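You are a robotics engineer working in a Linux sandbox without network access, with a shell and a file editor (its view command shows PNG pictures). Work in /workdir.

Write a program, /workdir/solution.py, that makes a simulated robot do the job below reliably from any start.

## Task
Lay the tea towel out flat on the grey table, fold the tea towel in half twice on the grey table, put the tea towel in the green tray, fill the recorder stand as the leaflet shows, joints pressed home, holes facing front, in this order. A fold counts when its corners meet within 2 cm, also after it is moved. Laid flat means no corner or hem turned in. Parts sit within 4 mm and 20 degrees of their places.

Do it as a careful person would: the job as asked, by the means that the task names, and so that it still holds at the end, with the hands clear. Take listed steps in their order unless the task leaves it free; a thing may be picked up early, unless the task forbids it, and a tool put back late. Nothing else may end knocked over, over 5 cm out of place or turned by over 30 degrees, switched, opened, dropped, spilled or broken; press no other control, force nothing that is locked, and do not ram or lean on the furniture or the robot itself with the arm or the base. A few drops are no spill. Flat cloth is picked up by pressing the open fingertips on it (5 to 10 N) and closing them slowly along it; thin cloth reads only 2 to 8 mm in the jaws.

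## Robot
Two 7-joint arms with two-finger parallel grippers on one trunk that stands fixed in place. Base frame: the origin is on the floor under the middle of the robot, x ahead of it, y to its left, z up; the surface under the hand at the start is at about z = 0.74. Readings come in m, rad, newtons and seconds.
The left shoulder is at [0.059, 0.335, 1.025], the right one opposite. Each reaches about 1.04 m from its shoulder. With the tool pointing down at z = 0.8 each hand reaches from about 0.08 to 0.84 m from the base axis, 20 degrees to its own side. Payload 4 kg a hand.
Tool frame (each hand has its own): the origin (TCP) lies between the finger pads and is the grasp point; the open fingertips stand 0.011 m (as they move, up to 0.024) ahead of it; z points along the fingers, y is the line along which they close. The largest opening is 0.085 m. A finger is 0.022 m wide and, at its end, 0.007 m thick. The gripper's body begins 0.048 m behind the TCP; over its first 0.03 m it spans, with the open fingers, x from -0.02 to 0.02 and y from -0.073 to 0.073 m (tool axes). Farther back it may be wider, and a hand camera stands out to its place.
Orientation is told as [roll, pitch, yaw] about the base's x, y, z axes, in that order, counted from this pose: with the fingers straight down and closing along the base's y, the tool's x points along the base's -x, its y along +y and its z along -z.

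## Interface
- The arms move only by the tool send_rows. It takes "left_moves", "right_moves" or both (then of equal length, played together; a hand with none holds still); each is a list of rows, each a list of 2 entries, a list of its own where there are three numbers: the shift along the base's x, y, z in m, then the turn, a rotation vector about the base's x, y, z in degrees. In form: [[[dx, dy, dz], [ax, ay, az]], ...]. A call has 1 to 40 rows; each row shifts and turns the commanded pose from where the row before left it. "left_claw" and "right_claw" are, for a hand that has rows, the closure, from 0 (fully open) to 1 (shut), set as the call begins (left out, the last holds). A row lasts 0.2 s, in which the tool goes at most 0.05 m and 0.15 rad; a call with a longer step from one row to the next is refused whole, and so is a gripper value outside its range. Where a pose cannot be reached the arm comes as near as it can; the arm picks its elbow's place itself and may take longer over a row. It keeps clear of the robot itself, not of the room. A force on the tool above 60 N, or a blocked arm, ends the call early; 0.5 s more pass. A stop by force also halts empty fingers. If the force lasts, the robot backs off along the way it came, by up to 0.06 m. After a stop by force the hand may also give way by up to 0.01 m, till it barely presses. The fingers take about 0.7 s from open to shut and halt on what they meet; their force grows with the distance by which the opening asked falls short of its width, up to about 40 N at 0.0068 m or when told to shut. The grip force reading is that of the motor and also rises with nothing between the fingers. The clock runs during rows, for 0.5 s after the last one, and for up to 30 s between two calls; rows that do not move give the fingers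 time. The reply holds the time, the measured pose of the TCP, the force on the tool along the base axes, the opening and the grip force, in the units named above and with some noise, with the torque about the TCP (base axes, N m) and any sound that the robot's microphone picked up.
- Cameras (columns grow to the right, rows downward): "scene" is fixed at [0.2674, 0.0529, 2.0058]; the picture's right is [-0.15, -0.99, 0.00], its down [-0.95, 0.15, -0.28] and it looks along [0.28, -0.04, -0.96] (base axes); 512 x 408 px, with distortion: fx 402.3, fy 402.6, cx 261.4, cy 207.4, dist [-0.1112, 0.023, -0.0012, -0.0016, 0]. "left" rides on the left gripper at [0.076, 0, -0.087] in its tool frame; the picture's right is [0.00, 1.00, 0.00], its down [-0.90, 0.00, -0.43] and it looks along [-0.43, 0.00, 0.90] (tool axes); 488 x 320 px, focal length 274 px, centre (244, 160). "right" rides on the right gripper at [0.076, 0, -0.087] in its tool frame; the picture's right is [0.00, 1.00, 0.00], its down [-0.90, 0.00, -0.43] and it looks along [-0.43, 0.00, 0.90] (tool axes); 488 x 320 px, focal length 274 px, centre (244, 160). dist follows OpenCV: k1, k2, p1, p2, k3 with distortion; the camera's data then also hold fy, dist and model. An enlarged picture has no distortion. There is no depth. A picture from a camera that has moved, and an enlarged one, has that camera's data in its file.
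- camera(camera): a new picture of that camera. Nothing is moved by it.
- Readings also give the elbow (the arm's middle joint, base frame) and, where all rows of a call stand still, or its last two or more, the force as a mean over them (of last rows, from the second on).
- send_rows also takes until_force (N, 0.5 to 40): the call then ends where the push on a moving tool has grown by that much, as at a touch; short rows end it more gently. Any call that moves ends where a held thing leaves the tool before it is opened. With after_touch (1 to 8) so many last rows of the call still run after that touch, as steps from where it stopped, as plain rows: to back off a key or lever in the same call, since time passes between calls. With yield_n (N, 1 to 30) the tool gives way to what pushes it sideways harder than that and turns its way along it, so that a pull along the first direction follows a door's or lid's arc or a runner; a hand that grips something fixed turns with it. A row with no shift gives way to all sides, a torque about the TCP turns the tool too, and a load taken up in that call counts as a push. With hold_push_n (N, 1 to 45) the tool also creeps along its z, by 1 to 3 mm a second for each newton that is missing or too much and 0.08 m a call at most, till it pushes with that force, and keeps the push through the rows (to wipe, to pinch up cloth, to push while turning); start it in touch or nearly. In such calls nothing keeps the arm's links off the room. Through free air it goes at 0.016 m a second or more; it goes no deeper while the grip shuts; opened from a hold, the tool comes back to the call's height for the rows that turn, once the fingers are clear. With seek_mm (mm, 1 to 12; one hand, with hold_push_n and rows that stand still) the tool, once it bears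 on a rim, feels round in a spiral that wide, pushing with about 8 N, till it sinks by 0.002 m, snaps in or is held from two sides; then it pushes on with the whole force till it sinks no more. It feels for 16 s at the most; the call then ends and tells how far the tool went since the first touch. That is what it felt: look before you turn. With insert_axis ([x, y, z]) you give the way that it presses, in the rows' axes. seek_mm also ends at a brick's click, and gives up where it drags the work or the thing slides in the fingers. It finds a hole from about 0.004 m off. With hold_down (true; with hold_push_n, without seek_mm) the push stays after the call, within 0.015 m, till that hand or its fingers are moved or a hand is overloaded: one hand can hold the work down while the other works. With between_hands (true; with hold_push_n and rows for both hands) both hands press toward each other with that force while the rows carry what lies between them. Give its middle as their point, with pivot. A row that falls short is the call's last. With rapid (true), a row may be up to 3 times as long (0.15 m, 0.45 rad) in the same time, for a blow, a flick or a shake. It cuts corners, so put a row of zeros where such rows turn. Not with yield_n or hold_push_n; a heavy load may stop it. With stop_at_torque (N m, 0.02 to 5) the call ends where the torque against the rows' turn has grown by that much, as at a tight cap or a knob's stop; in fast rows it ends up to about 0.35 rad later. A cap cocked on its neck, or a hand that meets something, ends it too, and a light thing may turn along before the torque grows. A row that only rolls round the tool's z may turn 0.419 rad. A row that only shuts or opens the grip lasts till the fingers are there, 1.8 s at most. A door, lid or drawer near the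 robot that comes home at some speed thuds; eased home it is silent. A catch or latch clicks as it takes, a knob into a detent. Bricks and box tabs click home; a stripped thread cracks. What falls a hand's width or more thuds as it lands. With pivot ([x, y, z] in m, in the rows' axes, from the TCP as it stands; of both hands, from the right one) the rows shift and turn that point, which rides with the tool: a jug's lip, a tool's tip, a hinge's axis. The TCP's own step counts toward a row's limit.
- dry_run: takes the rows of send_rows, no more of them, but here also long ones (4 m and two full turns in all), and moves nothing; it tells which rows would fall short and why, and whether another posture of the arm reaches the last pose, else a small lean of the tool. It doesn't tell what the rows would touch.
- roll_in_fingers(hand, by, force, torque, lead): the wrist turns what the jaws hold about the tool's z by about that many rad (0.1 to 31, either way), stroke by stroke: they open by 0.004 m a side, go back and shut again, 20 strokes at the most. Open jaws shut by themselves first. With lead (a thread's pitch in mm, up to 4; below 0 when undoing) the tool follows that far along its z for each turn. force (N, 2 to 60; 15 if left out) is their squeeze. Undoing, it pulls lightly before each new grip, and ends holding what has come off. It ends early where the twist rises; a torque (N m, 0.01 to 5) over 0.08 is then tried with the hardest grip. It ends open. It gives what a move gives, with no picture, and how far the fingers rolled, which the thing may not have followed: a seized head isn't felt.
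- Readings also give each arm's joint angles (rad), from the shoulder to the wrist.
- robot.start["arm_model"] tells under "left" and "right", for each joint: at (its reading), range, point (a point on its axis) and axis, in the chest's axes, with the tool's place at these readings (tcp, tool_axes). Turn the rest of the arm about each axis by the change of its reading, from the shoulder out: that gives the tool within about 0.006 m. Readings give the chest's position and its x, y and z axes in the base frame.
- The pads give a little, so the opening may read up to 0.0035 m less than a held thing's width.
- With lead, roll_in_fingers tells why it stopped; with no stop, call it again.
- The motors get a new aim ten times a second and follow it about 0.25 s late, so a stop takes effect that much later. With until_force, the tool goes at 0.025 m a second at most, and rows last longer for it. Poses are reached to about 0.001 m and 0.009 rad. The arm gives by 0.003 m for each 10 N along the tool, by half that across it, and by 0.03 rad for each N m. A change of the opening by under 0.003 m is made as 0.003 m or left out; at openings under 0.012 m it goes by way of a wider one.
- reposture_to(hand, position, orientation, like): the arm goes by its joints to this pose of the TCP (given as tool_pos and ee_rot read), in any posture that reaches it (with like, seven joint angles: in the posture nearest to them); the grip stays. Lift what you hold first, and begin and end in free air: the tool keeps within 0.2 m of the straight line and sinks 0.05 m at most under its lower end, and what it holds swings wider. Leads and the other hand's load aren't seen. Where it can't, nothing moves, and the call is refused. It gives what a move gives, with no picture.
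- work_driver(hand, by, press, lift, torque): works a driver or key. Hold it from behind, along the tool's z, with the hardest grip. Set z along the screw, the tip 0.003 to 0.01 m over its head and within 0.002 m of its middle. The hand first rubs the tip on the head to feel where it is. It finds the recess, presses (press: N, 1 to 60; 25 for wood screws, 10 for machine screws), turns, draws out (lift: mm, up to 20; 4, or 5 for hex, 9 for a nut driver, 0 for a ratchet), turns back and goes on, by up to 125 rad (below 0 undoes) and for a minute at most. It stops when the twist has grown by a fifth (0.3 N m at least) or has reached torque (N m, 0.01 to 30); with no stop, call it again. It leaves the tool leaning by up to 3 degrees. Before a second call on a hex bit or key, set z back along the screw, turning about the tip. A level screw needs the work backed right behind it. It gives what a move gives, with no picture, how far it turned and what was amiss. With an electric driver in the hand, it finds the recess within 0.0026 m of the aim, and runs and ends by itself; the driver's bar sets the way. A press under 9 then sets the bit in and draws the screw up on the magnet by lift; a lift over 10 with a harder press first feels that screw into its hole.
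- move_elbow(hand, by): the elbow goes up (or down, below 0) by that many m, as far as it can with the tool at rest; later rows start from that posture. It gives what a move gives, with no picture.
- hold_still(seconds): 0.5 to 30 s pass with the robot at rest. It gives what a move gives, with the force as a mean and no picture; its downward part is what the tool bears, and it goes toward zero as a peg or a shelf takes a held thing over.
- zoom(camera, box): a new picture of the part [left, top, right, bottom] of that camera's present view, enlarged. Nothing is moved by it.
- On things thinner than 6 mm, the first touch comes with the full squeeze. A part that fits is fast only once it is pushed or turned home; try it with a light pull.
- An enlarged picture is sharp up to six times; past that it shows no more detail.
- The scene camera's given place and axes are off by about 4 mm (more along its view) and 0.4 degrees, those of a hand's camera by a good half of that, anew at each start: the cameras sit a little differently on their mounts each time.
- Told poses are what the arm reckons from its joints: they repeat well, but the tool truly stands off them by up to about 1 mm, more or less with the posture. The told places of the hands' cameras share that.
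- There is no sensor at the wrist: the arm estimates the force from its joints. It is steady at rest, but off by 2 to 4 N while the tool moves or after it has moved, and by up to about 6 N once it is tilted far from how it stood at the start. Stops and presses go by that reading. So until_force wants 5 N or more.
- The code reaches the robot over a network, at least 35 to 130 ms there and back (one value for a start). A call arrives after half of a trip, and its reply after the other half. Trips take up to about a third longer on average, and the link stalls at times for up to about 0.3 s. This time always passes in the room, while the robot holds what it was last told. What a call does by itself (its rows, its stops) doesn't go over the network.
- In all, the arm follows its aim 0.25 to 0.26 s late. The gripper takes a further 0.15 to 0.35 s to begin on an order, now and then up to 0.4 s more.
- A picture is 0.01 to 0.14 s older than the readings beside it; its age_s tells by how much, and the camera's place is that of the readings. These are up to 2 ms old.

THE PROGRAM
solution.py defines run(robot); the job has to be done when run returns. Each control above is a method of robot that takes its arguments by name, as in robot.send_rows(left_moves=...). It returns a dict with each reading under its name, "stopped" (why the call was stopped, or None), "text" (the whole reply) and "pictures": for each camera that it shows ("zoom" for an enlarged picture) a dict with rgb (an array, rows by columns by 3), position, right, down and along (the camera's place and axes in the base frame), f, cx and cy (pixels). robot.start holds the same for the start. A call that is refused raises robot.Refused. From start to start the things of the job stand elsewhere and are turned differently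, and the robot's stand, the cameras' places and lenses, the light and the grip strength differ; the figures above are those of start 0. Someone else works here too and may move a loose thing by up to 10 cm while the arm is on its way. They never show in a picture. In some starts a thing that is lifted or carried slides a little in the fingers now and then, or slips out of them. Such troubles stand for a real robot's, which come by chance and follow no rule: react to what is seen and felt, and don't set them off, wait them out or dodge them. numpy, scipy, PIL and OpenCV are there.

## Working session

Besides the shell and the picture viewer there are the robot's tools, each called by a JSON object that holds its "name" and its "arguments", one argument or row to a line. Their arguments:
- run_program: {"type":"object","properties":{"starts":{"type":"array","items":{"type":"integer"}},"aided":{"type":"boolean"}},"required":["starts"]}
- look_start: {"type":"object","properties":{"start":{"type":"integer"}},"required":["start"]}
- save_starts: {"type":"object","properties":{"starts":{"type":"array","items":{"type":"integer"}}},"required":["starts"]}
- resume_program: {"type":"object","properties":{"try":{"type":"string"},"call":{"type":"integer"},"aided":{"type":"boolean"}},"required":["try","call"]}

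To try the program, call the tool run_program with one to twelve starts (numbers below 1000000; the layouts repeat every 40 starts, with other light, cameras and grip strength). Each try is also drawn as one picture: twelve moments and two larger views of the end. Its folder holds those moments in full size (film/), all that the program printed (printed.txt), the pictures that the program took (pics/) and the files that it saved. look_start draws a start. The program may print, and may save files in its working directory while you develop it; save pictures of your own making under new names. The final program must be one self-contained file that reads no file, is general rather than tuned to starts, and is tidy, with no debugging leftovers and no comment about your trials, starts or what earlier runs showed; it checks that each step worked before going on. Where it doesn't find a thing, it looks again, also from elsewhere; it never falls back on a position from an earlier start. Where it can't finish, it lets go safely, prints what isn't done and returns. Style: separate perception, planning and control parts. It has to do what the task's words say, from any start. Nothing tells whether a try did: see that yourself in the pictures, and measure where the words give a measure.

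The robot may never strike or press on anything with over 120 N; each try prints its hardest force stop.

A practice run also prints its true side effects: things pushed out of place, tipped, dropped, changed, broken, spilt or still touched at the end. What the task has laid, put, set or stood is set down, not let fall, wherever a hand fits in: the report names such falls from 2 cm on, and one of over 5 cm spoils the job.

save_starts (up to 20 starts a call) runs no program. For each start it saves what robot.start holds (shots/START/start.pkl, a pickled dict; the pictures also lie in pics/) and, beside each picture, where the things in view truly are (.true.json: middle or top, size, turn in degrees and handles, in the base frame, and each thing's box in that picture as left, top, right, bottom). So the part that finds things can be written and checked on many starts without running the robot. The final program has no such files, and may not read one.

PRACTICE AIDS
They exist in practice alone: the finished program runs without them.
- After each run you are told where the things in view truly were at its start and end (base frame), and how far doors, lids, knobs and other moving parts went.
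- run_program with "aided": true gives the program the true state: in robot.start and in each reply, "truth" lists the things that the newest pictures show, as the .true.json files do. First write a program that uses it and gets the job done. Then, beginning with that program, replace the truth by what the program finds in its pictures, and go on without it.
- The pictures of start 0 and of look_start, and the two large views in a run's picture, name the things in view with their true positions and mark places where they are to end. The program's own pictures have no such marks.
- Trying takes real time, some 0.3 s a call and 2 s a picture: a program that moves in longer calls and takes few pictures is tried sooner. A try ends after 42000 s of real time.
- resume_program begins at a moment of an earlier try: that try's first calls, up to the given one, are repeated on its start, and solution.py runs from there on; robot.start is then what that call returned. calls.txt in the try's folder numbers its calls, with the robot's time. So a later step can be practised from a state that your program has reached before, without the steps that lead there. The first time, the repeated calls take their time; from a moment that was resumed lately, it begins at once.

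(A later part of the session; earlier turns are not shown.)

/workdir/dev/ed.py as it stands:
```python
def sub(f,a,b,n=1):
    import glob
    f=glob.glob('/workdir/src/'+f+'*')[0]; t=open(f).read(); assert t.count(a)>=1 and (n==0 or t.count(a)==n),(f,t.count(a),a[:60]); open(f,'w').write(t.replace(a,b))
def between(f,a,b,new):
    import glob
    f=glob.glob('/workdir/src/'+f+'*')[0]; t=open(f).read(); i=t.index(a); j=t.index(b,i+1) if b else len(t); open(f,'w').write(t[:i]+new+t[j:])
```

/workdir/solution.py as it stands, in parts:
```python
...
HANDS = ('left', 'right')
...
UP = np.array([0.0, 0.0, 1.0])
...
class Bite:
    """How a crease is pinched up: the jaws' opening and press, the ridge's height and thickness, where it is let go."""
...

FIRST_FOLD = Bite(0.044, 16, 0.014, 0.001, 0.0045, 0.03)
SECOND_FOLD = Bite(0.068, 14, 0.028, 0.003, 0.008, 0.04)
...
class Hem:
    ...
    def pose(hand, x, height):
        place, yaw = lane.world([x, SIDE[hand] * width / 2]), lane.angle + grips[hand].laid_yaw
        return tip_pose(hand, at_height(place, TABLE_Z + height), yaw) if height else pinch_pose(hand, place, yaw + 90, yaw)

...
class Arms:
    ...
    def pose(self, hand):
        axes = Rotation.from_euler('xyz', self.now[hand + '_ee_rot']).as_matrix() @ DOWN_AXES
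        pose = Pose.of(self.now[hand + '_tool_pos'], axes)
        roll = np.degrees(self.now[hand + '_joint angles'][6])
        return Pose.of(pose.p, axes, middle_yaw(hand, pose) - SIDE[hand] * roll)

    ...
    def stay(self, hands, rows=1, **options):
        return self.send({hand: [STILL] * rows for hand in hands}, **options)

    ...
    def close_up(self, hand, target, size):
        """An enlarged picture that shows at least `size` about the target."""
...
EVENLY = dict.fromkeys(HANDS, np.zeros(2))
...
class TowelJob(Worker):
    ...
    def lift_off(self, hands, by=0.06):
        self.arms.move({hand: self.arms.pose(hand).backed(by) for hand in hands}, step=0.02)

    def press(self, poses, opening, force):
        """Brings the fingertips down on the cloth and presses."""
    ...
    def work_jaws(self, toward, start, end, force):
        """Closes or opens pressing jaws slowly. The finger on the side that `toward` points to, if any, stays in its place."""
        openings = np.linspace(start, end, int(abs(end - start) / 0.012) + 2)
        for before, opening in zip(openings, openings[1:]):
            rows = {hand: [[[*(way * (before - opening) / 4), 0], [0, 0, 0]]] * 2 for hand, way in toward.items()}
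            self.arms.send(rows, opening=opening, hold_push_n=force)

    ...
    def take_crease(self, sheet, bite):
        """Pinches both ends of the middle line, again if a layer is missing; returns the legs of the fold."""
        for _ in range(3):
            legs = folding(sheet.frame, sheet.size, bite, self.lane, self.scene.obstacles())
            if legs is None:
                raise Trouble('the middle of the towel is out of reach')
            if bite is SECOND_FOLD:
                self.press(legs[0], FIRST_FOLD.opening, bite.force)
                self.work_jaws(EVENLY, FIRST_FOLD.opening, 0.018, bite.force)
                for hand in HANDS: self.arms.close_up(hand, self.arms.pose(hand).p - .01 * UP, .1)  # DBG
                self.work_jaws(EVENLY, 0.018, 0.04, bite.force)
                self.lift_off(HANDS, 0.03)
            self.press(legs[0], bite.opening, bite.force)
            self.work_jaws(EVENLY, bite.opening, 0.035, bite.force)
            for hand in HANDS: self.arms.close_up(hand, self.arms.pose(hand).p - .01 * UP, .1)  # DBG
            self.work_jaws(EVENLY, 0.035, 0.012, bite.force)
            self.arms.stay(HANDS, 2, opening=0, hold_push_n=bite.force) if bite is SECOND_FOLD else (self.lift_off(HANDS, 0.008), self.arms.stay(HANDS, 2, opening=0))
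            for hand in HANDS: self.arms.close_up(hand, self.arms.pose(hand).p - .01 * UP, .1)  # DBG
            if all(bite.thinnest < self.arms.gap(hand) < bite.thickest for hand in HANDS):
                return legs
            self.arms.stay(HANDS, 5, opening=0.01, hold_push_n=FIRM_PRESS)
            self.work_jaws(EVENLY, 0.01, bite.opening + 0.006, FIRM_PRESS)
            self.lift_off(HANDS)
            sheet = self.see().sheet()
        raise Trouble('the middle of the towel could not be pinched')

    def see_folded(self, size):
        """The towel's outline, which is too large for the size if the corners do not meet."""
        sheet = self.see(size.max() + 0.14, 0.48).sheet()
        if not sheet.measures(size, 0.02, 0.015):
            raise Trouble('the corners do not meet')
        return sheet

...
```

```bash
cd /workdir && cat src/00_head.py src/30_towel.py src/70_arms.py src/75_survey.py src/55_scene.py
```

```text
"""Folds the tea towel into the tray, then fills the recorder stand.

The file has three parts: perception (pictures to poses), planning (poses to
hand poses, no robot calls) and control (the moves, each with its check).
Lengths are in metres, angles in degrees, places in the base frame.
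"""
import contextlib
import itertools
from dataclasses import dataclass, field, replace

import cv2
import numpy as np
from scipy import ndimage, optimize
from scipy.spatial.transform import Rotation
import os, sys, pickle, time  # DBG
LOG = open('log.txt', 'a') if os.path.basename(os.path.dirname(os.getcwd())) == 'runs' else sys.stdout  # DBG
def log(*a): print(*[np.round(x, 4).tolist() if isinstance(x, (np.ndarray, float)) else x for x in a], file=LOG, flush=True)  # DBG
KEEP = []  # DBG

HANDS = ('left', 'right')
SIDE = {'left': 1, 'right': -1}
OTHER = {'left': 'right', 'right': 'left'}
UP = np.array([0.0, 0.0, 1.0])
TABLE_Z = 0.74
TABLE_SIZE = np.array([0.64, 1.2])
TRAY_SIZE = np.array([0.28, 0.225])
TRAY_RIM_Z = TABLE_Z + 0.03


class Trouble(Exception):
    """A step did not work."""


def heading(degrees):
    return np.array([np.cos(np.radians(degrees)), np.sin(np.radians(degrees))])


def bearing(vector):
    return float(np.degrees(np.arctan2(vector[1], vector[0])))


def wrap(degrees, half=180.0):
    return (degrees + half) % (2 * half) - half


def length(vector):
    return float(np.linalg.norm(vector))


def unit(vector):
    vector = np.asarray(vector, float)
    return vector / (np.linalg.norm(vector, axis=-1, keepdims=True) + 1e-12)


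def at_height(points, z):
    points = np.asarray(points, float)[..., :2]
    return np.concatenate([points, np.broadcast_to(z, points.shape[:-1])[..., None]], -1)


def turned(axis, degrees):
    return Rotation.from_rotvec(np.asarray(axis, float) * degrees, degrees=True).as_matrix()


def outside(*gaps):
    """Signed distance from a shape that is bounded in several directions at right angles."""
    gaps = np.array(gaps)
    return np.linalg.norm(np.maximum(gaps, 0), axis=0) + np.minimum(gaps.max(0), 0)


@dataclass(eq=False)
class Frame:
    """A place and a direction on the table."""
    origin: np.ndarray
    angle: float

    @property
    def axes(self):
        return np.array([heading(self.angle), heading(self.angle + 90)])

    def world(self, local):
        return self.origin + np.asarray(local, float) @ self.axes

    def local(self, points):
        return (np.asarray(points, float)[..., :2] - self.origin) @ self.axes.T

    def corners(self, size):
        return self.world(np.array([[1, 1], [-1, 1], [-1, -1], [1, -1]]) * np.asarray(size) / 2)



TOWEL_SIZE = np.array([0.39, 0.292])
HALF_SIZE = TOWEL_SIZE * [0.5, 1]
QUARTER_SIZE = TOWEL_SIZE[::-1] / 2
STRIPES = 7
STRIPE_FROM_HEM = 0.03
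STRIPE_WIDTH = 0.009
CLOTH_Z = TABLE_Z + 0.002


@dataclass(eq=False)
class Corner:
    """A tip of the towel's outline; `sharp` and `free` tell how like a flat corner it is, close to it and farther in."""
    tip: np.ndarray
    inward: float
    sharp: float
    free: float
    height: float


@dataclass(eq=False)
class Sheet:
    """Four straight sides fitted to the towel's outline; `fault` is how far the outline strays from them."""
    corners: np.ndarray
    fault: float

    @property
    def middles(self):
        """The middles of the far, left, near and right side."""
        return (self.corners + np.roll(self.corners, 1, 0)) / 2

    @property
    def frame(self):
        """The middle, with its y axis through the middles of the left and right side."""
        _, left, _, right = self.middles
        return Frame((left + right) / 2, bearing(left - right) - 90)

    @property
    def size(self):
        far, left, near, right = self.middles
        return np.array([length(far - near), length(left - right)])

    @property
    def sides(self):
        return np.linalg.norm(self.corners - np.roll(self.corners, 1, 0), axis=1)

    @property
    def skew(self):
        """How much longer the diagonal from the far left corner is than the other one."""
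        return length(self.corners[0] - self.corners[2]) - length(self.corners[1] - self.corners[3])

    def measures(self, size, less, more):
        """Whether it is a clean oblong whose sides fall short of a size, or exceed it, by no more than given."""
        over = np.sort(self.sides) - np.sort(np.tile(size, 2))
        return -less < over.min() and over.max() < more and self.fault < 0.8 * less


class Towel:
    """The towel as a picture from above shows it; a second picture gives the heights of its tips."""

    def __init__(self, pictures, frame, aside=None, z=CLOTH_Z, step=0.001):
        self.above, self.aside = pictures[0], aside
        self.grid = Grid(frame, (0.7, 0.7), step)
        self.yellow = mosaic(pictures, self.grid, 'yellow', z)
        cloth = cv2.morphologyEx((self.yellow > 0.5).astype(np.uint8), cv2.MORPH_OPEN, self.grid.disc(0.003))
        joined = cv2.morphologyEx(cloth, cv2.MORPH_CLOSE, self.grid.disc(0.024))
        labels, count = ndimage.label(joined)
        sizes = ndimage.sum(joined, labels, range(count + 1))
        self.mask = ndimage.binary_fill_holes((labels == np.argmax(sizes)) & (joined > 0))
        self.area = self.mask.sum() * step ** 2
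        if self.area > 0.005:
            self.yellow *= cv2.dilate(self.mask.astype(np.uint8), self.grid.disc(0.007))
            line = max(cv2.findContours(self.mask.astype(np.uint8), cv2.RETR_EXTERNAL, cv2.CHAIN_APPROX_NONE)[0], key=len)
            self.outline = self.grid.world(line[:, 0, ::-1])
            self.centre = self.grid.world(ndimage.center_of_mass(self.mask))

    def sheet(self):
        frame = self.grid.frame
        frame = Frame(self.centre, frame.angle + wrap(cv2.minAreaRect(self.outline.astype(np.float32))[2] - frame.angle, 45))
        points, lines = frame.local(self.outline), []
        scaled = points / np.abs(points).max(0)
        for angle in range(0, 360, 90):
            out, along = heading(angle), heading(angle + 90)
            side = points[scaled @ out > 1.1 * np.abs(scaled @ along)]
            slope, offset = np.polyfit(side @ along, side @ out, 1) if len(side) > 5 else (0, 0)
            lines.append([*(out - slope * along), -offset])
        crossings = np.cross(lines, np.roll(lines, -1, 0))
        corners = frame.world(crossings[:, :2] / crossings[:, 2:])
        rim = np.concatenate([np.linspace(a, b, 200) for a, b in zip(corners, np.roll(corners, 1, 0))])
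        apart = np.linalg.norm(rim[:, None] - self.outline, axis=2)
        return Sheet(corners, float(max(apart.min(0).max(), apart.min(1).max())))

    def is_flat(self):
        return self.area > 0.96 * TOWEL_SIZE.prod() and self.sheet().measures(TOWEL_SIZE, 0.012, 0.012)

    def corner_match(self, frame, turn, reach):
        """How like a flat corner with its first stripe the cloth looks, up to `reach` from the tip; 1 at best.

        The frame points inward from the tip; `turn` is 1 where a short hem ends, going anticlockwise, and -1 where it begins.
        """
        steps = np.arange(-0.011, reach, 0.002)
        along, across = np.meshgrid(steps, steps, indexing='ij')
        inside = (along > 0) & (across > 0)
        off_stripe = np.abs(across - STRIPE_FROM_HEM) - STRIPE_WIDTH / 2
        yellow = self.grid.read(self.yellow, Frame(frame.origin, frame.angle - 45 * turn).world(np.stack([along, turn * across], -1)))
        near_tip = along + across < 0.024
        faults = [1 - yellow[inside & (off_stripe > 0.001)].mean(), 1 - yellow[inside & near_tip].mean(),
                  yellow[inside & (off_stripe < -0.001)].mean(), yellow[across < 0].mean(), yellow[along < 0].mean()]
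        return 1 - float(np.dot(faults, [1, 0.5, 0.5, 1, 1]))

    def raised(self, place):
        """The point on the line of sight through a place at which both pictures show the same cloth."""
        if self.aside is None:
            return at_height(place, CLOTH_Z)
        patch = at_height(Grid(Frame(place, 0), (0.024, 0.024), 0.001).points, CLOTH_Z)
        first, pixels = self.above.sample(self.above.like('yellow'), patch)[0], self.above.pixels(patch)

        def misfit(z):
            second, seen = self.aside.sample(self.aside.like('yellow'), self.above.on_plane(pixels, z))
            return np.abs(first - second).mean() if seen.all() else 1.0

        return self.above.on_plane(self.above.pixels(at_height(place, CLOTH_Z)), min(np.arange(0, 0.05, 0.002) + TABLE_Z, key=misfit))

    def corner(self, tip, inward, turn):
        frame, sharp = max((polished(Frame(tip, inward + more), lambda f: self.corner_match(f, turn, 0.04), 0.003, 6)
                            for more in (-12, 12)), key=lambda result: result[1])
        if length(frame.origin - tip) > 0.012:
            frame = Frame(tip, inward)
            sharp = self.corner_match(frame, turn, 0.04)
        point = self.raised(frame.world([0.005, 0]))
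        return Corner(point[:2] - 0.005 * heading(frame.angle), frame.angle, sharp, self.corner_match(frame, turn, 0.062),
                      point[2] - TABLE_Z)

    def tips(self):
        """The outline's pointed places, as their number in it and their inward direction."""
        line, span = self.outline, int(0.014 / self.grid.step)
        back, ahead = unit(np.roll(line, span, 0) - line), unit(np.roll(line, -span, 0) - line)
        bend = np.degrees(np.arctan2(ahead[:, 0] * back[:, 1] - ahead[:, 1] * back[:, 0], -(back * ahead).sum(1)))
        bend = ndimage.gaussian_filter1d(bend, 2, mode='wrap')
        peaks = np.flatnonzero((bend == ndimage.maximum_filter1d(bend, 2 * span, mode='wrap')) & (bend > 30))
        return [(i, bearing(ahead[i] - back[i]) + 90) for i in peaks]

    def stripe_ends(self):
        """1 at each place of the outline where a stripe runs out, and below 0 where one runs along it."""
        along = unit(np.roll(self.outline, -6, 0) - np.roll(self.outline, 6, 0))
        white = self.grid.read(self.yellow, self.outline + 0.004 * along[:, ::-1] * [-1, 1]) < 0.5
        marks = np.zeros(len(white))
        for run, in ndimage.find_objects(ndimage.label(white)[0]):
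            size = (run.stop - run.start) * self.grid.step
            marks[(run.start + run.stop) // 2] = float(size > 0.003) if size < 0.022 else -size / 0.04
        return marks

    def corners(self):
        """Each tip taken as either end of a short hem, by its number in the outline and that end."""
        return {(i, turn): self.corner(self.outline[i], inward, turn) for i, inward in self.tips() for turn in (-1, 1)}

    def hems(self):
        """Pairs of tips, anticlockwise, each with a merit for how like the ends of a short hem they are."""
        corners, marks, pairs = self.corners(), self.stripe_ends(), []
        for i, j in itertools.permutations({i for i, _ in corners}, 2):
            first, last = corners[i, -1], corners[j, 1]
            between = np.arange(i, i + (j - i) % len(marks)) % len(marks)
            way, chord = cv2.arcLength(self.outline[between][::5].astype(np.float32), False), length(first.tip - last.tip)
            if 0.15 < chord < 0.32:
                merit = first.sharp + last.sharp - 0.2 * abs(marks[between].sum() - STRIPES) - 10 * max(0, way - 0.31)
                pairs.append((merit, first, last))
        return pairs


# ============================================================================
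# Control
# ============================================================================

STILL = [[0, 0, 0], [0, 0, 0]]


class Arms:
    """Moves the hands through poses and takes their pictures."""

    def __init__(self, robot):
        self.robot, self.now = robot, robot.start
        self.mount = {hand: np.zeros(6) for hand in HANDS}
        self.grey = {hand: None for hand in HANDS}
        self.samples = {hand: [] for hand in HANDS}
        self.chains = {hand: Chain(robot.start['arm_model'][hand], robot.start['chest position']) for hand in HANDS}
        self.walls = room_blocks(Frame(np.array([1.0, 0.12]), 0))
        self.heard = ''
        self.calls = 0  # DBG

    def pose(self, hand):
        axes = Rotation.from_euler('xyz', self.now[hand + '_ee_rot']).as_matrix() @ DOWN_AXES
        pose = Pose.of(self.now[hand + '_tool_pos'], axes)
        roll = np.degrees(self.now[hand + '_joint angles'][6])
        return Pose.of(pose.p, axes, middle_yaw(hand, pose) - SIDE[hand] * roll)

    def gap(self, hand):
        return self.now[hand + '_finger_gap']

    def force(self, hand):
        return np.array(self.now[hand + '_ft_force'])

    def rows(self, legs, step):
        """Rows that take the hands together through legs, each a dict of poses by hand."""
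        at = {hand: self.pose(hand) for hand in legs[0]}
        rows = {hand: [] for hand in at}
        for leg in legs:
            count = int(max(max(length(leg[h].p - at[h].p) / step, at[h].turn_to(leg[h]) / 8) for h in at)) + 1
            for hand in at:
                way = [at[hand].toward(leg[hand], t) for t in np.linspace(0, 1, count + 1)]
                rows[hand] += [[(b.p - a.p).tolist(), Rotation.from_matrix(b.axes @ a.axes.T).as_rotvec(degrees=True).tolist()]
                               for a, b in zip(way, way[1:])]
            at = leg
        return rows

    def send(self, rows, opening=None, **options):
        for first in range(0, len(next(iter(rows.values()))), 40):
            moves = {hand + '_moves': own[first:first + 40] for hand, own in rows.items()}
            claws = {hand + '_claw': float(np.clip(1 - opening / WIDEST, 0, 1)) for hand in rows if opening is not None}
            self.now = self.robot.send_rows(**moves, **claws, **options)
            self.heard += str(self.now.get('heard') or '')
            self.calls += 1; self.truth = {**getattr(self, 'truth', {}), **{t['name']: t for t in self.now.get('truth') or []}}  # DBG
            log(f"   #{self.calls} t{self.now['time_s']:.0f}", *[f"{h[0]}{self.pose(h)} F{self.now[h + '_ft_force']} g{self.gap(h)} e{np.round(self.now[h + '_elbow'], 2).tolist()}" for h in rows], *options.values(), self.now.get('heard', ''), (self.now['stopped'] or '').split(':')[-1][:50], *[l for l in self.now['text'].splitlines() if 'leant' in l or 'first touch' in l])  # DBG
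            if getattr(self, 'watch', 0): log('      C', *[(np.array(t['own_corners']) * 1000 - [0, 0, 740]).round().astype(int).tolist() + [t['top_z']] for t in self.now.get('truth') or [] if t['name'] == 'tea towel'])  # DBG
            if self.now['stopped']:
                break
        return self.now['stopped']

    def move(self, *legs, step=0.045, rest=0, **options):
        """Moves through the legs; returns why the move was stopped, if it was."""
        return self.send({hand: rows + [STILL] * rest for hand, rows in self.rows(legs, step).items()}, **options)

    def arrived(self, leg, within=0.006):
        return all(length(self.pose(hand).p - pose.p) < within and self.pose(hand).turn_to(pose) < 600 * within
                   for hand, pose in leg.items())

    def go(self, *legs, step=0.045, **options):
        """A move through free air that has to arrive; an elbow that swings aside is raised on the way."""
        rows, raised = self.rows(legs, step), False
        while any(rows.values()):
            safe = {hand: self.chains[hand].safe_rows(self.now[hand + '_joint angles'], own, self.walls)
                    for hand, own in rows.items()}
            hand = min(safe, key=safe.get)
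            count = max(safe[hand], raised)
            if count and self.send({hand: own[:count] for hand, own in rows.items()}, **options):
                raise Trouble(self.now['stopped'])
            rows = {hand: own[count:] for hand, own in rows.items()}
            if rows[hand]:
                self.raise_elbow(hand)
                raised = True
        if not self.arrived(legs[-1]):
            if not self.arrived(legs[-1], 0.03) or self.move(legs[-1], step=step) or not self.arrived(legs[-1]):
                log('SHORT', legs[-1], [l for l in self.now['text'].splitlines() if 'short' in l])  # DBG
                raise Trouble('a hand did not get where it was sent')

    def raise_elbow(self, hand):
        pose = dict(position=self.now[hand + '_tool_pos'], orientation=self.now[hand + '_ee_rot'])
        with contextlib.suppress(self.robot.Refused):
            for angles in self.chains[hand].untwisting(self.now[hand + '_joint angles']):
                self.calls += 1; t0 = self.now['time_s']; q0 = self.now[hand + '_joint angles']  # DBG
                self.now = self.robot.reposture_to(hand=hand, like=angles.tolist(), **pose)
                log('   elbow', hand, q0[2], angles[2], np.abs(angles - self.now[hand + '_joint angles']).max(), 'dev', length(self.chains[hand].joints((angles + q0) / 2)[0][7] - self.chains[hand].joints(angles)[0][7]), self.now['time_s'] - t0)  # DBG

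    def stay(self, hands, rows=1, **options):
        return self.send({hand: [STILL] * rows for hand in hands}, **options)

    def tune(self, hand, pictures):
        """Learns from these pictures and earlier ones how a camera sits and how it shows grey."""
        self.samples[hand] = self.samples[hand][:5] + pictures
        self.mount[hand] = mount_error(self.samples[hand])
        self.grey[hand] = table_grey(self.samples[hand][:5])

    def tuned(self, hand, data):
        return Picture(data, self.mount[hand], self.grey[hand])

    def picture(self, hand):
        reply = self.robot.camera(camera=hand)
        self.keep(hand, reply)  # DBG
        return self.tuned(hand, reply['pictures'][hand])

    def close_up(self, hand, target, size):
        """An enlarged picture that shows at least `size` about the target."""
        seen = (self.pose(hand).local(target) - CAMERA_IN_TOOL) @ turned([0, -1, 0], CAMERA_TILT)
        half = PICTURE_SIZE / 2 * np.clip(FOCAL * size / seen[2] / PICTURE_SIZE[1], 1 / 6, 1)
        middle = np.clip(PICTURE_SIZE / 2 + FOCAL * np.array([seen[1], -seen[0]]) / seen[2], half, PICTURE_SIZE - half)
        reply = self.robot.zoom(camera=hand, box=[round(value) for value in (*(middle - half), *(middle + half))])
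        self.keep(hand, reply)  # DBG
        return self.tuned(hand, reply['pictures']['zoom'])

    def keep(self, hand, reply):  # DBG
        self.calls += 1; self.truth = {**getattr(self, 'truth', {}), **{t['name']: t for t in reply.get('truth') or []}}  # DBG
        KEEP.append(dict(next(iter(reply['pictures'].values())), hand=hand, call=self.calls, truth=self.truth, mount=self.mount.get(hand), grey=self.grey.get(hand), poses={h: (self.pose(h).p, self.pose(h).yaw, self.pose(h).lean, self.gap(h)) for h in HANDS}))  # DBG


SURVEY_VIEWS = [((0.6, 0.33), 80, 20, 0.48), ((0.6, 0.1), 280, 25, 0.5), ((0.68, 0.28), 180, 0, 0.5),
                ((0.45, 0.28), 180, 0, 0.5)]
SECOND_VIEWS = [((0.62, 0.4), 180, 0, 0.58), ((0.7, 0.16), 180, -8, 0.56), ((0.42, 0.2), 180, 0, 0.58)]
REST = {hand: Pose([0.45, 0.4 * SIDE[hand], 1.13], 180 + 90 * SIDE[hand]) for hand in HANDS}


def look_round(arms, views):
    """Pictures by both hands; each view is given for the left hand, and the right one mirrors it."""
    pictures = {hand: [] for hand in HANDS}
    for (x, y), yaw, tilt, distance in views:
        arms.go({hand: eye([x, y * SIDE[hand], TABLE_Z], 180 + (yaw - 180) * SIDE[hand], tilt, distance) for hand in HANDS})
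        for hand in HANDS:
            pictures[hand].append(arms.picture(hand))
    return pictures


def survey(arms):
    """Tunes the hand cameras and finds the table and the large things on it."""
    for hand in HANDS:
        arms.raise_elbow(hand)
    arms.go({hand: arms.pose(hand).at_z(1.1) for hand in HANDS}, opening=WIDEST)
    pictures = []
    for hand, own in look_round(arms, SURVEY_VIEWS).items():
        arms.tune(hand, own + [Picture(arms.robot.start['pictures'][hand])])
        pictures += [arms.tuned(hand, picture.data) for picture in own]
    for again in (True, False):
        table = find_table(pictures)
        things = [table and find(pictures, table) for find in (find_tray, find_leaflet, find_stand, find_board)]
        log('survey', table, things)  # DBG
        if None not in things:
            arms.walls = room_blocks(table)
            return Scene(table, *things), pictures
        if again:
            pictures = sum(look_round(arms, SECOND_VIEWS).values(), [])
    raise Trouble('the table, tray, leaflet, stand or board was not found')


class Worker:
    """What the two jobs share: getting a hand about the table and looking at things."""

    def __init__(self, arms, scene):
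        self.arms, self.scene = arms, scene

    def obstacles(self, hand, but=None):
        return self.scene.obstacles(but) + [OtherHand(self.arms.pose(OTHER[hand]))]

    def travel(self, hand, goal, balls=None, but=None, **options):
        balls = hand_balls(WIDEST) if balls is None else balls
        way = route(hand, self.arms.pose(hand), goal, balls, self.obstacles(hand, but))
        if way is None:
            raise Trouble('there is no clear way for the hand')
        self.arms.go(*({hand: pose} for pose in way), **options)

    def look(self, hand, target, yaw, tilt, distance, size=None, screens=()):
        """A picture of the target by an empty hand, enlarged to a thing's size if that is given."""
        pose = viewpoint(hand, target, yaw, tilt, distance, self.obstacles(hand), screens)
        if pose is None:
            return None
        self.travel(hand, pose, opening=WIDEST)
        return self.arms.picture(hand) if size is None else self.arms.close_up(hand, target, size)


SEAT_Z = {'rod': STAND_TOP_Z, 'foot': STAND_TOP_Z, 'middle': STAND_TOP_Z + 0.046, 'head': STAND_TOP_Z + 0.202}
LEAFLET_ORDER = [('rod', 'orange')] + [(kind, colour) for kind in ('foot', 'middle', 'head') for colour in COLOURS]


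@dataclass(eq=False)
class Scene:
    """What is known of the things on the table."""
    table: Frame
    tray: Frame
    leaflet: Frame
    stand: Frame
    board: Frame
    loose: dict = field(default_factory=dict)
    fitted: list = field(default_factory=list)
    heap: Block = None

    def seat(self, kind, colour):
        """The part as it sits in the stand."""
        return Part(kind, colour, at_height(self.stand.world([SEAT_X[colour], 0]), SEAT_Z[kind]),
                    front=None if kind == 'rod' else at_height(-heading(self.stand.angle), 0.0))

    def support(self, place):
        """The height of the table, or of the board or stand that lies on it there."""
        for frame, size, top in ((self.board, BOARD_SIZE, BOARD_TOP_Z), (self.stand, STAND_SIZE, STAND_TOP_Z)):
            if box_distance(*frame.local(place), size) < 0.008:
                return top
        return TABLE_Z

    def parts(self, but=None):
        known = {**self.loose, **{key: self.seat(*key) for key in self.fitted}}
        return [part for key, part in known.items() if key != but]

    def search(self, pictures, key, grid):
        """Looks for a loose part in the pictures, away from the things that could be taken for it."""
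        places = grid.points.reshape(-1, 2)
        allowed = (box_distance(*self.leaflet.local(places).T, LEAFLET_SIZE) > -0.02) \
            & (box_distance(*self.table.local(places).T, TABLE_SIZE) < 0)
        for other in self.parts(key) + stand_discs(self.stand):
            if other.colour == key[1]:
                allowed &= other.distance(at_height(places, other.middle[2])) > 0.008
        return find_part(pictures, *key, grid, allowed.reshape(grid.shape), self.support)

    def obstacles(self, but=None):
        """All that a hand has to keep clear of, save the table top and the thing named."""
        things = room_blocks(self.table) + self.parts(but) + [
            Tent(self.leaflet, LEAFLET_SIZE, TABLE_Z + LEAFLET_HEIGHT), Block(self.stand, STAND_SIZE, STAND_TOP_Z),
            Block(self.board, BOARD_SIZE, BOARD_TOP_Z if self.loose or self.fitted else BOARD_TOP_Z + 0.21)]
        things += [Part('peg', 'black', at_height(self.stand.world([x, 0]), STAND_TOP_Z + 0.006)) for x in SEAT_X.values()]
        things += [Part('peg', 'wood', at_height(self.board.world([x, y]), BOARD_TOP_Z))
                   for x in np.arange(-2, 3) * 0.064 for y in (-0.034, 0.034)]
        things += [Block(self.tray, TRAY_SIZE, TRAY_RIM_Z)] if but != 'tray' else []
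        return things + ([self.heap] if self.heap and but != 'towel' else [])
```

```bash
cd /workdir && cat src/90_recorder.py; cat dev/x3.py dev/x1.py dev/x4.py dev/build.py dev/ts.py dev/b.sh dev/ed.py
```

```text
PECKS = [np.zeros(2)] + [reach * heading(angle) for reach, count in ((0.0015, 6), (0.003, 12))
                         for angle in np.arange(count) * 360 / count]
BELOW = {'middle': 'foot', 'head': 'middle'}
FIRST_PUSH = {'rod': 6, 'foot': 40, 'middle': 16, 'head': 16}
SEEN = 0.3


class RecorderJob(Worker):
    """Fills the stand with the right hand, in the leaflet's order; the left hand only looks on."""

    def __init__(self, arms, scene):
        super().__init__(arms, scene)
        self.hold = None

    @property
    def pose(self):
        return self.arms.pose('right')

    @property
    def held(self):
        part, pose = self.hold
        return carried(part, pose, self.pose)

    def run(self):
        """Returns what is left undone."""
        self.survey_board()
        undone = {}
        for key in LEAFLET_ORDER:
            try:
                if self.hold:
                    raise Trouble('the hand is not free')
                if (BELOW.get(key[0]), key[1]) in undone:
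                    raise Trouble('the joint below it is missing')
                self.fit(key)
            except Trouble as trouble:
                undone[key] = f'the {key[1]} {key[0]} is not in the stand ({trouble})'
        return list(undone.values())

    def views_round(self, place, distance):
        pictures = (self.look('right', at_height(place, TABLE_Z + 0.06), yaw, 30, distance) for yaw in (325, 250, 110, 35))
        return [picture for picture in pictures if picture]

    def survey_board(self):
        """Finds the board anew, and all loose parts on and about it."""
        pictures = self.views_round(self.scene.board.origin, 0.38)
        self.arms.tune('right', pictures)
        pictures = [self.arms.tuned('right', picture.data) for picture in pictures]
        self.scene.board = find_board(pictures, self.scene.table) or self.scene.board
        grid = Grid(self.scene.board, (0.56, 0.44), 0.003)
        self.scene.loose = {key: part for key, part in self.scene.loose.items()
                            if box_distance(*grid.frame.local(part.middle), (0.4, 0.3)) > 0}
        for key in sorted(LEAFLET_ORDER, key=lambda key: -PROFILES[key[0]][0, -1]):
            if key not in self.scene.fitted and key not in self.scene.loose:
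                self.note(key, self.scene.search(pictures, key, grid))

    def note(self, key, part):
        self.scene.loose.pop(key, None)
        if part:
            self.scene.loose[key] = part

    def seek(self, key):
        """Looks for a part that is not where it was last seen: about the board, then all over the table."""
        self.survey_board()
        for place in (self.scene.stand.origin, self.scene.table.world([-0.08, 0.12])):
            if key not in self.scene.loose:
                self.note(key, self.scene.search(self.views_round(place, 0.42), key, Grid(Frame(place, 0), (0.6, 0.7), 0.003)))
        if key not in self.scene.loose:
            raise Trouble('it was not found')

    def look_on(self, *view):
        """The left hand's picture, in a list that is empty if there is no place to look from."""
        picture = None
        with contextlib.suppress(Trouble):
            picture = self.look('left', *view)
        self.travel('left', REST['left'])
        return [picture] if picture else []

    def from_aside(self, part):
        return self.look_on(part.middle, self.scene.stand.angle + 280, 55, 0.36, part.length + 0.05)

    def find_stand_again(self):
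        pictures = self.look_on(at_height(self.scene.stand.origin, STAND_TOP_Z), 280, 40, 0.5) + [self.arms.picture('right')]
        self.scene.stand = find_stand(pictures, self.scene.table) or self.scene.stand

    def fit(self, key):
        """Brings one part onto its seat, by way of new grips if it lies or faces the wrong way."""
        last = Trouble('no grip on it suits its seat')
        for _ in range(7):
            try:
                log('FIT', key)  # DBG
                part = self.inspect(key)
                transfer = plan_next_move(self.scene, part, self.pose.yaw)
                if transfer is None:
                    part = self.inspect(self.neighbour(part))
                    transfer = plan_next_move(self.scene, part, self.pose.yaw, to_seat=False)
                log('plan', transfer)  # DBG
                if transfer is None:
                    raise Trouble('there is no room to take it')
                self.take(part, transfer)
                if transfer.seats:
                    return self.seat(transfer)
                self.set_down(transfer)
            except Trouble as trouble:
                log('TROUBLE', trouble)  # DBG
                last = trouble
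                self.recover()
        raise last

    def neighbour(self, part):
        """The loose part that most hems this one in."""
        apart = {key: part.distance(other.base[None])[0] for key, other in self.scene.loose.items() if other is not part}
        if min(apart.values(), default=1) > 0.15:
            raise Trouble('there is no room to take it')
        return min(apart, key=apart.get)

    def recover(self):
        """Backs off and sets down what the hand still holds."""
        raised = eased('right', self.pose.shifted(0.06 * UP), most=10)
        if raised and raised.p[2] < 1.15:
            self.arms.move({'right': raised})
        if self.hold and self.arms.gap('right') > 0.004:
            spots = free_spots(self.scene, self.held, lying=self.held.axis[2] < 0.5)
            transfer = plan_putting(self.scene, self.held, self.pose, spots)
            if transfer is None:
                raise Trouble('there is no room to set it down')
            self.set_down(transfer)
        elif self.hold:
            self.note((self.held.kind, self.held.colour), None)
        self.hold = None

    def inspect(self, key):
        """Looks closely at a loose part, from one side after another till its holes show."""
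        if key not in self.scene.loose:
            self.seek(key)
        part, pictures = self.scene.loose[key], []
        first = bearing(part.axis) + 60 if not part.upright else self.scene.board.angle if part.front is None else bearing(-part.front)
        yaws = [first + turn for turn in (0, 120, 240, 180, 60, 300)]
        while yaws:
            picture = self.look('right', part.at(0.55 * part.length), yaws.pop(0), 40, 0.2 + part.length / 2,
                                part.length + 0.02, self.scene.parts(key))
            if picture is None:
                continue
            pictures.append(picture)
            part = refitted(pictures, part, 0.002, *((0.0002, 1 if part.kind == 'rod' else 0.1) if part.upright else (0.001, 2)))
            log('inspect', part, agreement([picture], [part], 'base'), self.true(key))  # DBG
            if agreement(pictures, [part], 'base') < SEEN:
                if len(pictures) == 1:
                    continue
                self.note(key, None)
                raise Trouble('it is not where it was seen')
            if part.kind == 'rod' or not part.upright:
                yaws = yaws if len(pictures) == 1 else []
                continue
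            front = hole_direction(picture, part)
            if front is not None:
                settled = part.front is not None or abs(wrap(bearing(front) - bearing(picture.position - part.base))) < 50
                part, yaws = replace(part, front=front), [] if settled else [bearing(-front)]
        self.note(key, part)
        return part

    def take(self, part, transfer):
        """Checks from just above that the part is still there, grips it and lifts it off its peg."""
        key = part.kind, part.colour
        self.travel('right', transfer.take.shifted(0.075 * UP), hand_balls(transfer.opening), key, opening=transfer.opening)
        picture = self.arms.close_up('right', part.middle, 0.14)
        fit = agreement([picture], [refitted([picture], part, 0.001, 0.0002, 0.1)], 'base')
        log('hover', fit, refitted([picture], part, 0.001, 0.0002, 0.1), self.true(key))  # DBG
        if fit < SEEN / 2:
            self.note(key, None)
            raise Trouble('it has been moved')
        if self.arms.move({'right': transfer.take}, step=0.015) or not self.arms.arrived({'right': transfer.take}):
            raise Trouble('the fingers met something')
        self.arms.stay(['right'], opening=0)
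        axis = unit(part.axis - (part.axis @ self.pose.axes[:, 1]) * self.pose.axes[:, 1])
        grip = part.at((self.pose.p - part.base) @ part.axis)
        centred = part.moved(-self.pose.local(grip)[1] * self.pose.axes[:, 1],
                             Rotation.align_vectors([axis], [part.axis])[0].as_matrix(), grip)
        self.hold = centred, self.pose
        self.check_hold()
        self.arms.go({'right': self.pose.shifted(0.045 * UP)}, step=0.012)
        self.check_hold()

    def check_hold(self):
        if self.arms.gap('right') < 0.004:
            raise Trouble('it is not in the fingers')

    def carry(self, transfer):
        self.travel('right', hover_pose(transfer), loaded_balls(self.pose, self.held), (self.held.kind, self.held.colour))
        self.check_hold()

    def look_at_held(self, seat):
        """Sees how the part sits in the fingers; returns the hand's own pictures."""
        aside = self.from_aside(self.held)
        pictures = [self.arms.picture('right'), self.arms.close_up('right', (self.held.base + seat.base) / 2, 0.11)]
        self.check_hold()
        end_on = length(np.cross(pictures[0].position - self.held.base, self.held.axis)) < 0.035
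        if aside or not end_on:
            part, fit = refitted_in_hand(aside if end_on else pictures, aside, self.held, self.pose.p, self.pose.axes)
            log('in hand', self.pose.local(part.base) - self.pose.local(self.held.base), fit, len(aside), part, self.true((part.kind, part.colour)))  # DBG
            if fit > SEEN:
                self.hold = part, self.pose
        return pictures

    def poise(self, target, above):
        """Holds the part in line with the target, a little above it."""
        goal = target.moved(above * UP)
        pose = bringing(self.pose, self.held, goal, self.pose.yaw)
        self.arms.go({'right': pose.shifted(0.004 * UP)}, {'right': pose}, step=0.015)
        for _ in range(3):
            miss = (goal.base - self.held.base)[:2]
            if length(miss) > 0.0005:
                self.arms.move({'right': self.pose.shifted(miss)})

    def push_down(self, by, force, step=0.003):
        """Lowers the hand by so much at most; returns whether it met that force."""
        return bool(self.arms.move({'right': self.pose.shifted(-by * UP)}, step=step, until_force=force))

    def release(self, opening):
        self.arms.stay(['right'], opening=opening)
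        self.hold = None
        self.arms.go({'right': self.pose.shifted(0.04 * UP)}, {'right': eased('right', self.pose.shifted(0.075 * UP))}, step=0.02)

    def set_down(self, transfer):
        """Stands or lays the held part on the table."""
        self.carry(transfer)
        target = replace(transfer.target, front=None)
        self.poise(target, 0.012)
        self.push_down(0.03, 6, 0.002)
        self.note((target.kind, target.colour), replace(target, base=at_height(self.held.base, target.base[2]), front=self.held.front))
        self.arms.stay(['right'], opening=transfer.opening + 0.01)
        self.arms.move({'right': self.pose.backed(0.04)}, step=0.02)
        self.release(transfer.opening + 0.01)

    def bring_to_stand(self, transfer):
        """Carries the part above its seat, and after the stand if that has been moved; returns the seat."""
        key = self.held.kind, self.held.colour
        for _ in range(3):
            self.carry(transfer)
            pictures = self.look_at_held(transfer.target)
            stand, fit = refitted_stand(pictures, self.scene.stand)
            log('stand', stand, fit, self.arms.truth.get('recorder stand', {}).get('centre'))  # DBG
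            if fit > SEEN:
                self.scene.stand = stand
                seat = self.scene.seat(*key)
                return replace(seat, base=socket_place(pictures[-1], seat.base)) if seat.kind == 'rod' else seat
            self.find_stand_again()
            transfer = plan_putting(self.scene, self.held, self.pose, [self.scene.seat(*key)])
            if transfer is None:
                break
        raise Trouble('the stand has been moved')

    def seat(self, transfer):
        """Sets the held part on its seat, presses it home and checks that it is there."""
        seat = self.bring_to_stand(transfer)
        rod, depth = seat.kind == 'rod', FIT_DEPTH[seat.kind]
        short = lambda: self.held.base[2] - seat.base[2]
        self.arms.heard = ''
        for peck in PECKS:
            self.poise(seat.moved(at_height(peck, 0.0)), depth + 0.004)
            met = self.push_down(short() + 0.016, FIRST_PUSH[seat.kind])
            self.check_hold()
            log('short', short())  # DBG
            if not met and self.arms.force('right')[2] < 8:
                raise Trouble('its seat was not felt')
            if short() < depth - (0.008 if rod else 0.003):
                break
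        else:
            raise Trouble('it did not go in')
        if seat.kind in BELOW and 'snap' not in self.arms.heard:
            self.push_down(short() + 0.018, 40, 0.002)
            log('short', short())  # DBG
        self.release(transfer.opening)
        self.note((seat.kind, seat.colour), None)
        if self.height_over(seat) > 0.004 or (seat.kind in BELOW and 'snap' not in self.arms.heard):
            self.press_home(seat)
        self.scene.fitted.append((seat.kind, seat.colour))

    def height_over(self, seat):
        """How far above its seat a part stands that has just been let go."""
        pictures = [self.arms.close_up('right', seat.middle, 0.14), *self.from_aside(seat)]
        found = refitted_on_seat(pictures, seat, FIT_DEPTH[seat.kind])
        marks = [agreement(own, [found], 'base') for own in (pictures, pictures[:1], pictures[-1:])]
        log('seated', found, found.base[2] - seat.base[2], np.array(marks), self.true((seat.kind, seat.colour)))  # DBG
        if max(marks) < SEEN * (1.7 if seat.kind == 'rod' else 1):
            raise Trouble('it is not on its seat')
        return found.base[2] - seat.base[2]

    def press_home(self, seat):
        """Presses on the part's top with the shut fingertips, harder than the grip could."""
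        log('PRESS')  # DBG
        self.arms.go({'right': Pose(seat.top + (TIP_AHEAD + FIT_DEPTH[seat.kind] + 0.01) * UP, self.pose.yaw, self.pose.lean)
                      .shifted(-TIP_AHEAD * self.pose.axes[:2, 2])})
        self.arms.stay(['right'], opening=0)
        self.push_down(FIT_DEPTH[seat.kind] + 0.04, 6 if seat.kind == 'rod' else 40, 0.0025)
        self.release(WIDEST)

    def true(self, key):  # DBG
        t = self.arms.truth.get('cleaning rod' if key[0] == 'rod' else f'{key[1]} {key[0]} joint')  # DBG
        return t and ('T', t['centre'], t['tilt'], wrap(t['yaw'] - 90))  # DBG


def run(robot):
    try:
        arms=Arms(robot); scene,pics=survey(arms)
        pickle.dump((arms.mount,arms.grey,[(f.origin,f.angle) for f in (scene.table,scene.tray,scene.leaflet,scene.stand,scene.board)]),open('state.pkl','wb'))
        job=TowelJob(arms,scene); log('lane',job.lane); TowelJob.fold_into_tray.__defaults__=(1,)
        arms.watch=1; log('NOTE',job.run())
    except Exception:
        import traceback; log(traceback.format_exc())
    finally: pickle.dump(KEEP,open('views.pkl','wb'))


def run(robot):
    try:
        arms=Arms(robot); scene,pics=survey(arms)
        tw=Towel(pics,scene.table.world([-.05,0]),.755,.002)
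        job=RecorderJob(arms,scene); job.travel('right',REST['right'])
        g=eased('left',Pose(at_height(tw.centre,.77),180)); job.travel('left',g.at_z(.88),opening=.07); arms.move({'left':g},until_force=8); arms.stay(['left'],opening=0)
        t=eased('left',Pose(at_height(scene.tray.origin,.8),180))
        arms.go({'left':eased('left',g.at_z(1.05))},{'left':eased('left',t.at_z(1.05))},{'left':t.at_z(.83)},step=.03); arms.stay(['left'],opening=WIDEST)
        job.travel('left',REST['left'])
        log('RESULT',job.run())
    except Exception:
        import traceback; log(traceback.format_exc())
    finally: pickle.dump(KEEP,open('views.pkl','wb'))
def test(robot):
    arms,job=resumed(robot); L=job.lane; job.place=L.world([.2,0]); arms.watch=1
    job.stow(job.fold(job.see(.5).sheet(),SECOND_FOLD,QUARTER_SIZE))
import glob,sys
t=''.join(open(f).read() for f in sorted(glob.glob('/workdir/src/*.py')))
open('/workdir/dev/sol.py','w').write(t)
if 'final' in sys.argv: t=''.join(l for l in t.splitlines(True) if not l.rstrip().endswith('# DBG'))
if 'final' in sys.argv or 'dev' in sys.argv:
    if 'dev' in sys.argv and len(sys.argv)>2: t+=open(sys.argv[2]).read()
    open('/workdir/solution.py','w').write(t.rstrip()+'\n')
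"""summary of towel runs: ts.py PREFIX"""
import sys,glob,re
for d in sorted(sum((glob.glob(f'/workdir/runs/{p}*') for p in sys.argv[1:]),[])):
    print('==',d.split('/')[-1]); n='';g=[];line=''
    L=open(d+'/log.txt').read().splitlines()
    f=lambda s:re.sub(r'(?<!\d)0\.','.',re.sub(r'np.float64\((.*?)\)',r'\1',s)).replace(', ',',')
    for i,l in enumerate(L):
        s=l.strip()
        if s.startswith('#'):
            n=s.split()[0]; G=[round(1000*float(x),1) for x in re.findall(r' g(-?[.\d]+)',s)]
            if max(G)<14 and max(G)>.6 and (not g or len(G)!=len(g[-1]) or max(abs(a-b) for a,b in zip(G,g[-1]))>.6): g.append(G)
        elif s.startswith('SEE'):
            a=re.findall(r'[.\d]+',s); t=L[i+1] if L[i+1:] and L[i+1].startswith('TRUE') else ''
            print(' ',n,('gaps '+f(str(g))[1:-1]+' ') if g else '','A',round(float(a[0])/.1139,2),*([[round(1000*float(x)) for x in a[1:]]] if float(a[5])<.04 else []),f(t).replace('TRUE ','').replace('03 12 01 23 02 13 ','')); g=[]
        elif s.startswith(('HEM','TROUBLE','NOTE','Trouble','SHORT')) or 'Error' in s or 'Trouble:' in s: print('   ',f(s)[:200])
    print('  end',n,g)
#!/bin/bash
cd /workdir; cat dev/xr.py dev/$1.py > /tmp/x.py; python dev/build.py dev /tmp/x.py; python -m py_compile solution.py
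def sub(f,a,b,n=1):
    import glob
    f=glob.glob('/workdir/src/'+f+'*')[0]; t=open(f).read(); assert t.count(a)>=1 and (n==0 or t.count(a)==n),(f,t.count(a),a[:60]); open(f,'w').write(t.replace(a,b))
def between(f,a,b,new):
    import glob
    f=glob.glob('/workdir/src/'+f+'*')[0]; t=open(f).read(); i=t.index(a); j=t.index(b,i+1) if b else len(t); open(f,'w').write(t[:i]+new+t[j:])
```

```bash
cd /workdir && cat > /tmp/e.py <<'E'
import sys; sys.path.insert(0,'/workdir/dev')
from ed import *
between('80','            if bite is SECOND_FOLD:','            if all(bite.thinnest','''            self.pinch_ridge(legs[0], bite)
''')
sub('80','''    def see_folded(self''','''    def pinch_ridge(self, poses, bite):
        """Raises a ridge with a narrow bite; double cloth is then bitten wider, so that the inner layer is caught too."""
        self.press(poses, NARROW_BITE, bite.force)
        if bite.opening > NARROW_BITE:
            self.work_jaws(EVENLY, NARROW_BITE, 0.018, bite.force)
            self.work_jaws(EVENLY, 0.018, 0.04, bite.force)
            self.lift_off(HANDS, 0.03)
            self.press(poses, bite.opening, bite.force)
            self.work_jaws(EVENLY, bite.opening, 0.012, bite.force)
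            self.arms.stay(HANDS, 2, opening=0, hold_push_n=bite.force)
        else:
            self.work_jaws(EVENLY, NARROW_BITE, 0.012, bite.force)
            self.lift_off(HANDS, 0.008)
            self.arms.stay(HANDS, 2, opening=0)
        for hand in HANDS: self.arms.close_up(hand, self.arms.pose(hand).p - .01 * UP, .1)  # DBG

    def see_folded(self''')
sub('60','FIRST_FOLD = Bite(0.044,','NARROW_BITE = 0.044\nFIRST_FOLD = Bite(NARROW_BITE,')
E
python /tmp/e.py && python dev/build.py dev dev/x3.py && python -m py_compile solution.py && nproc
```

```text
2
```

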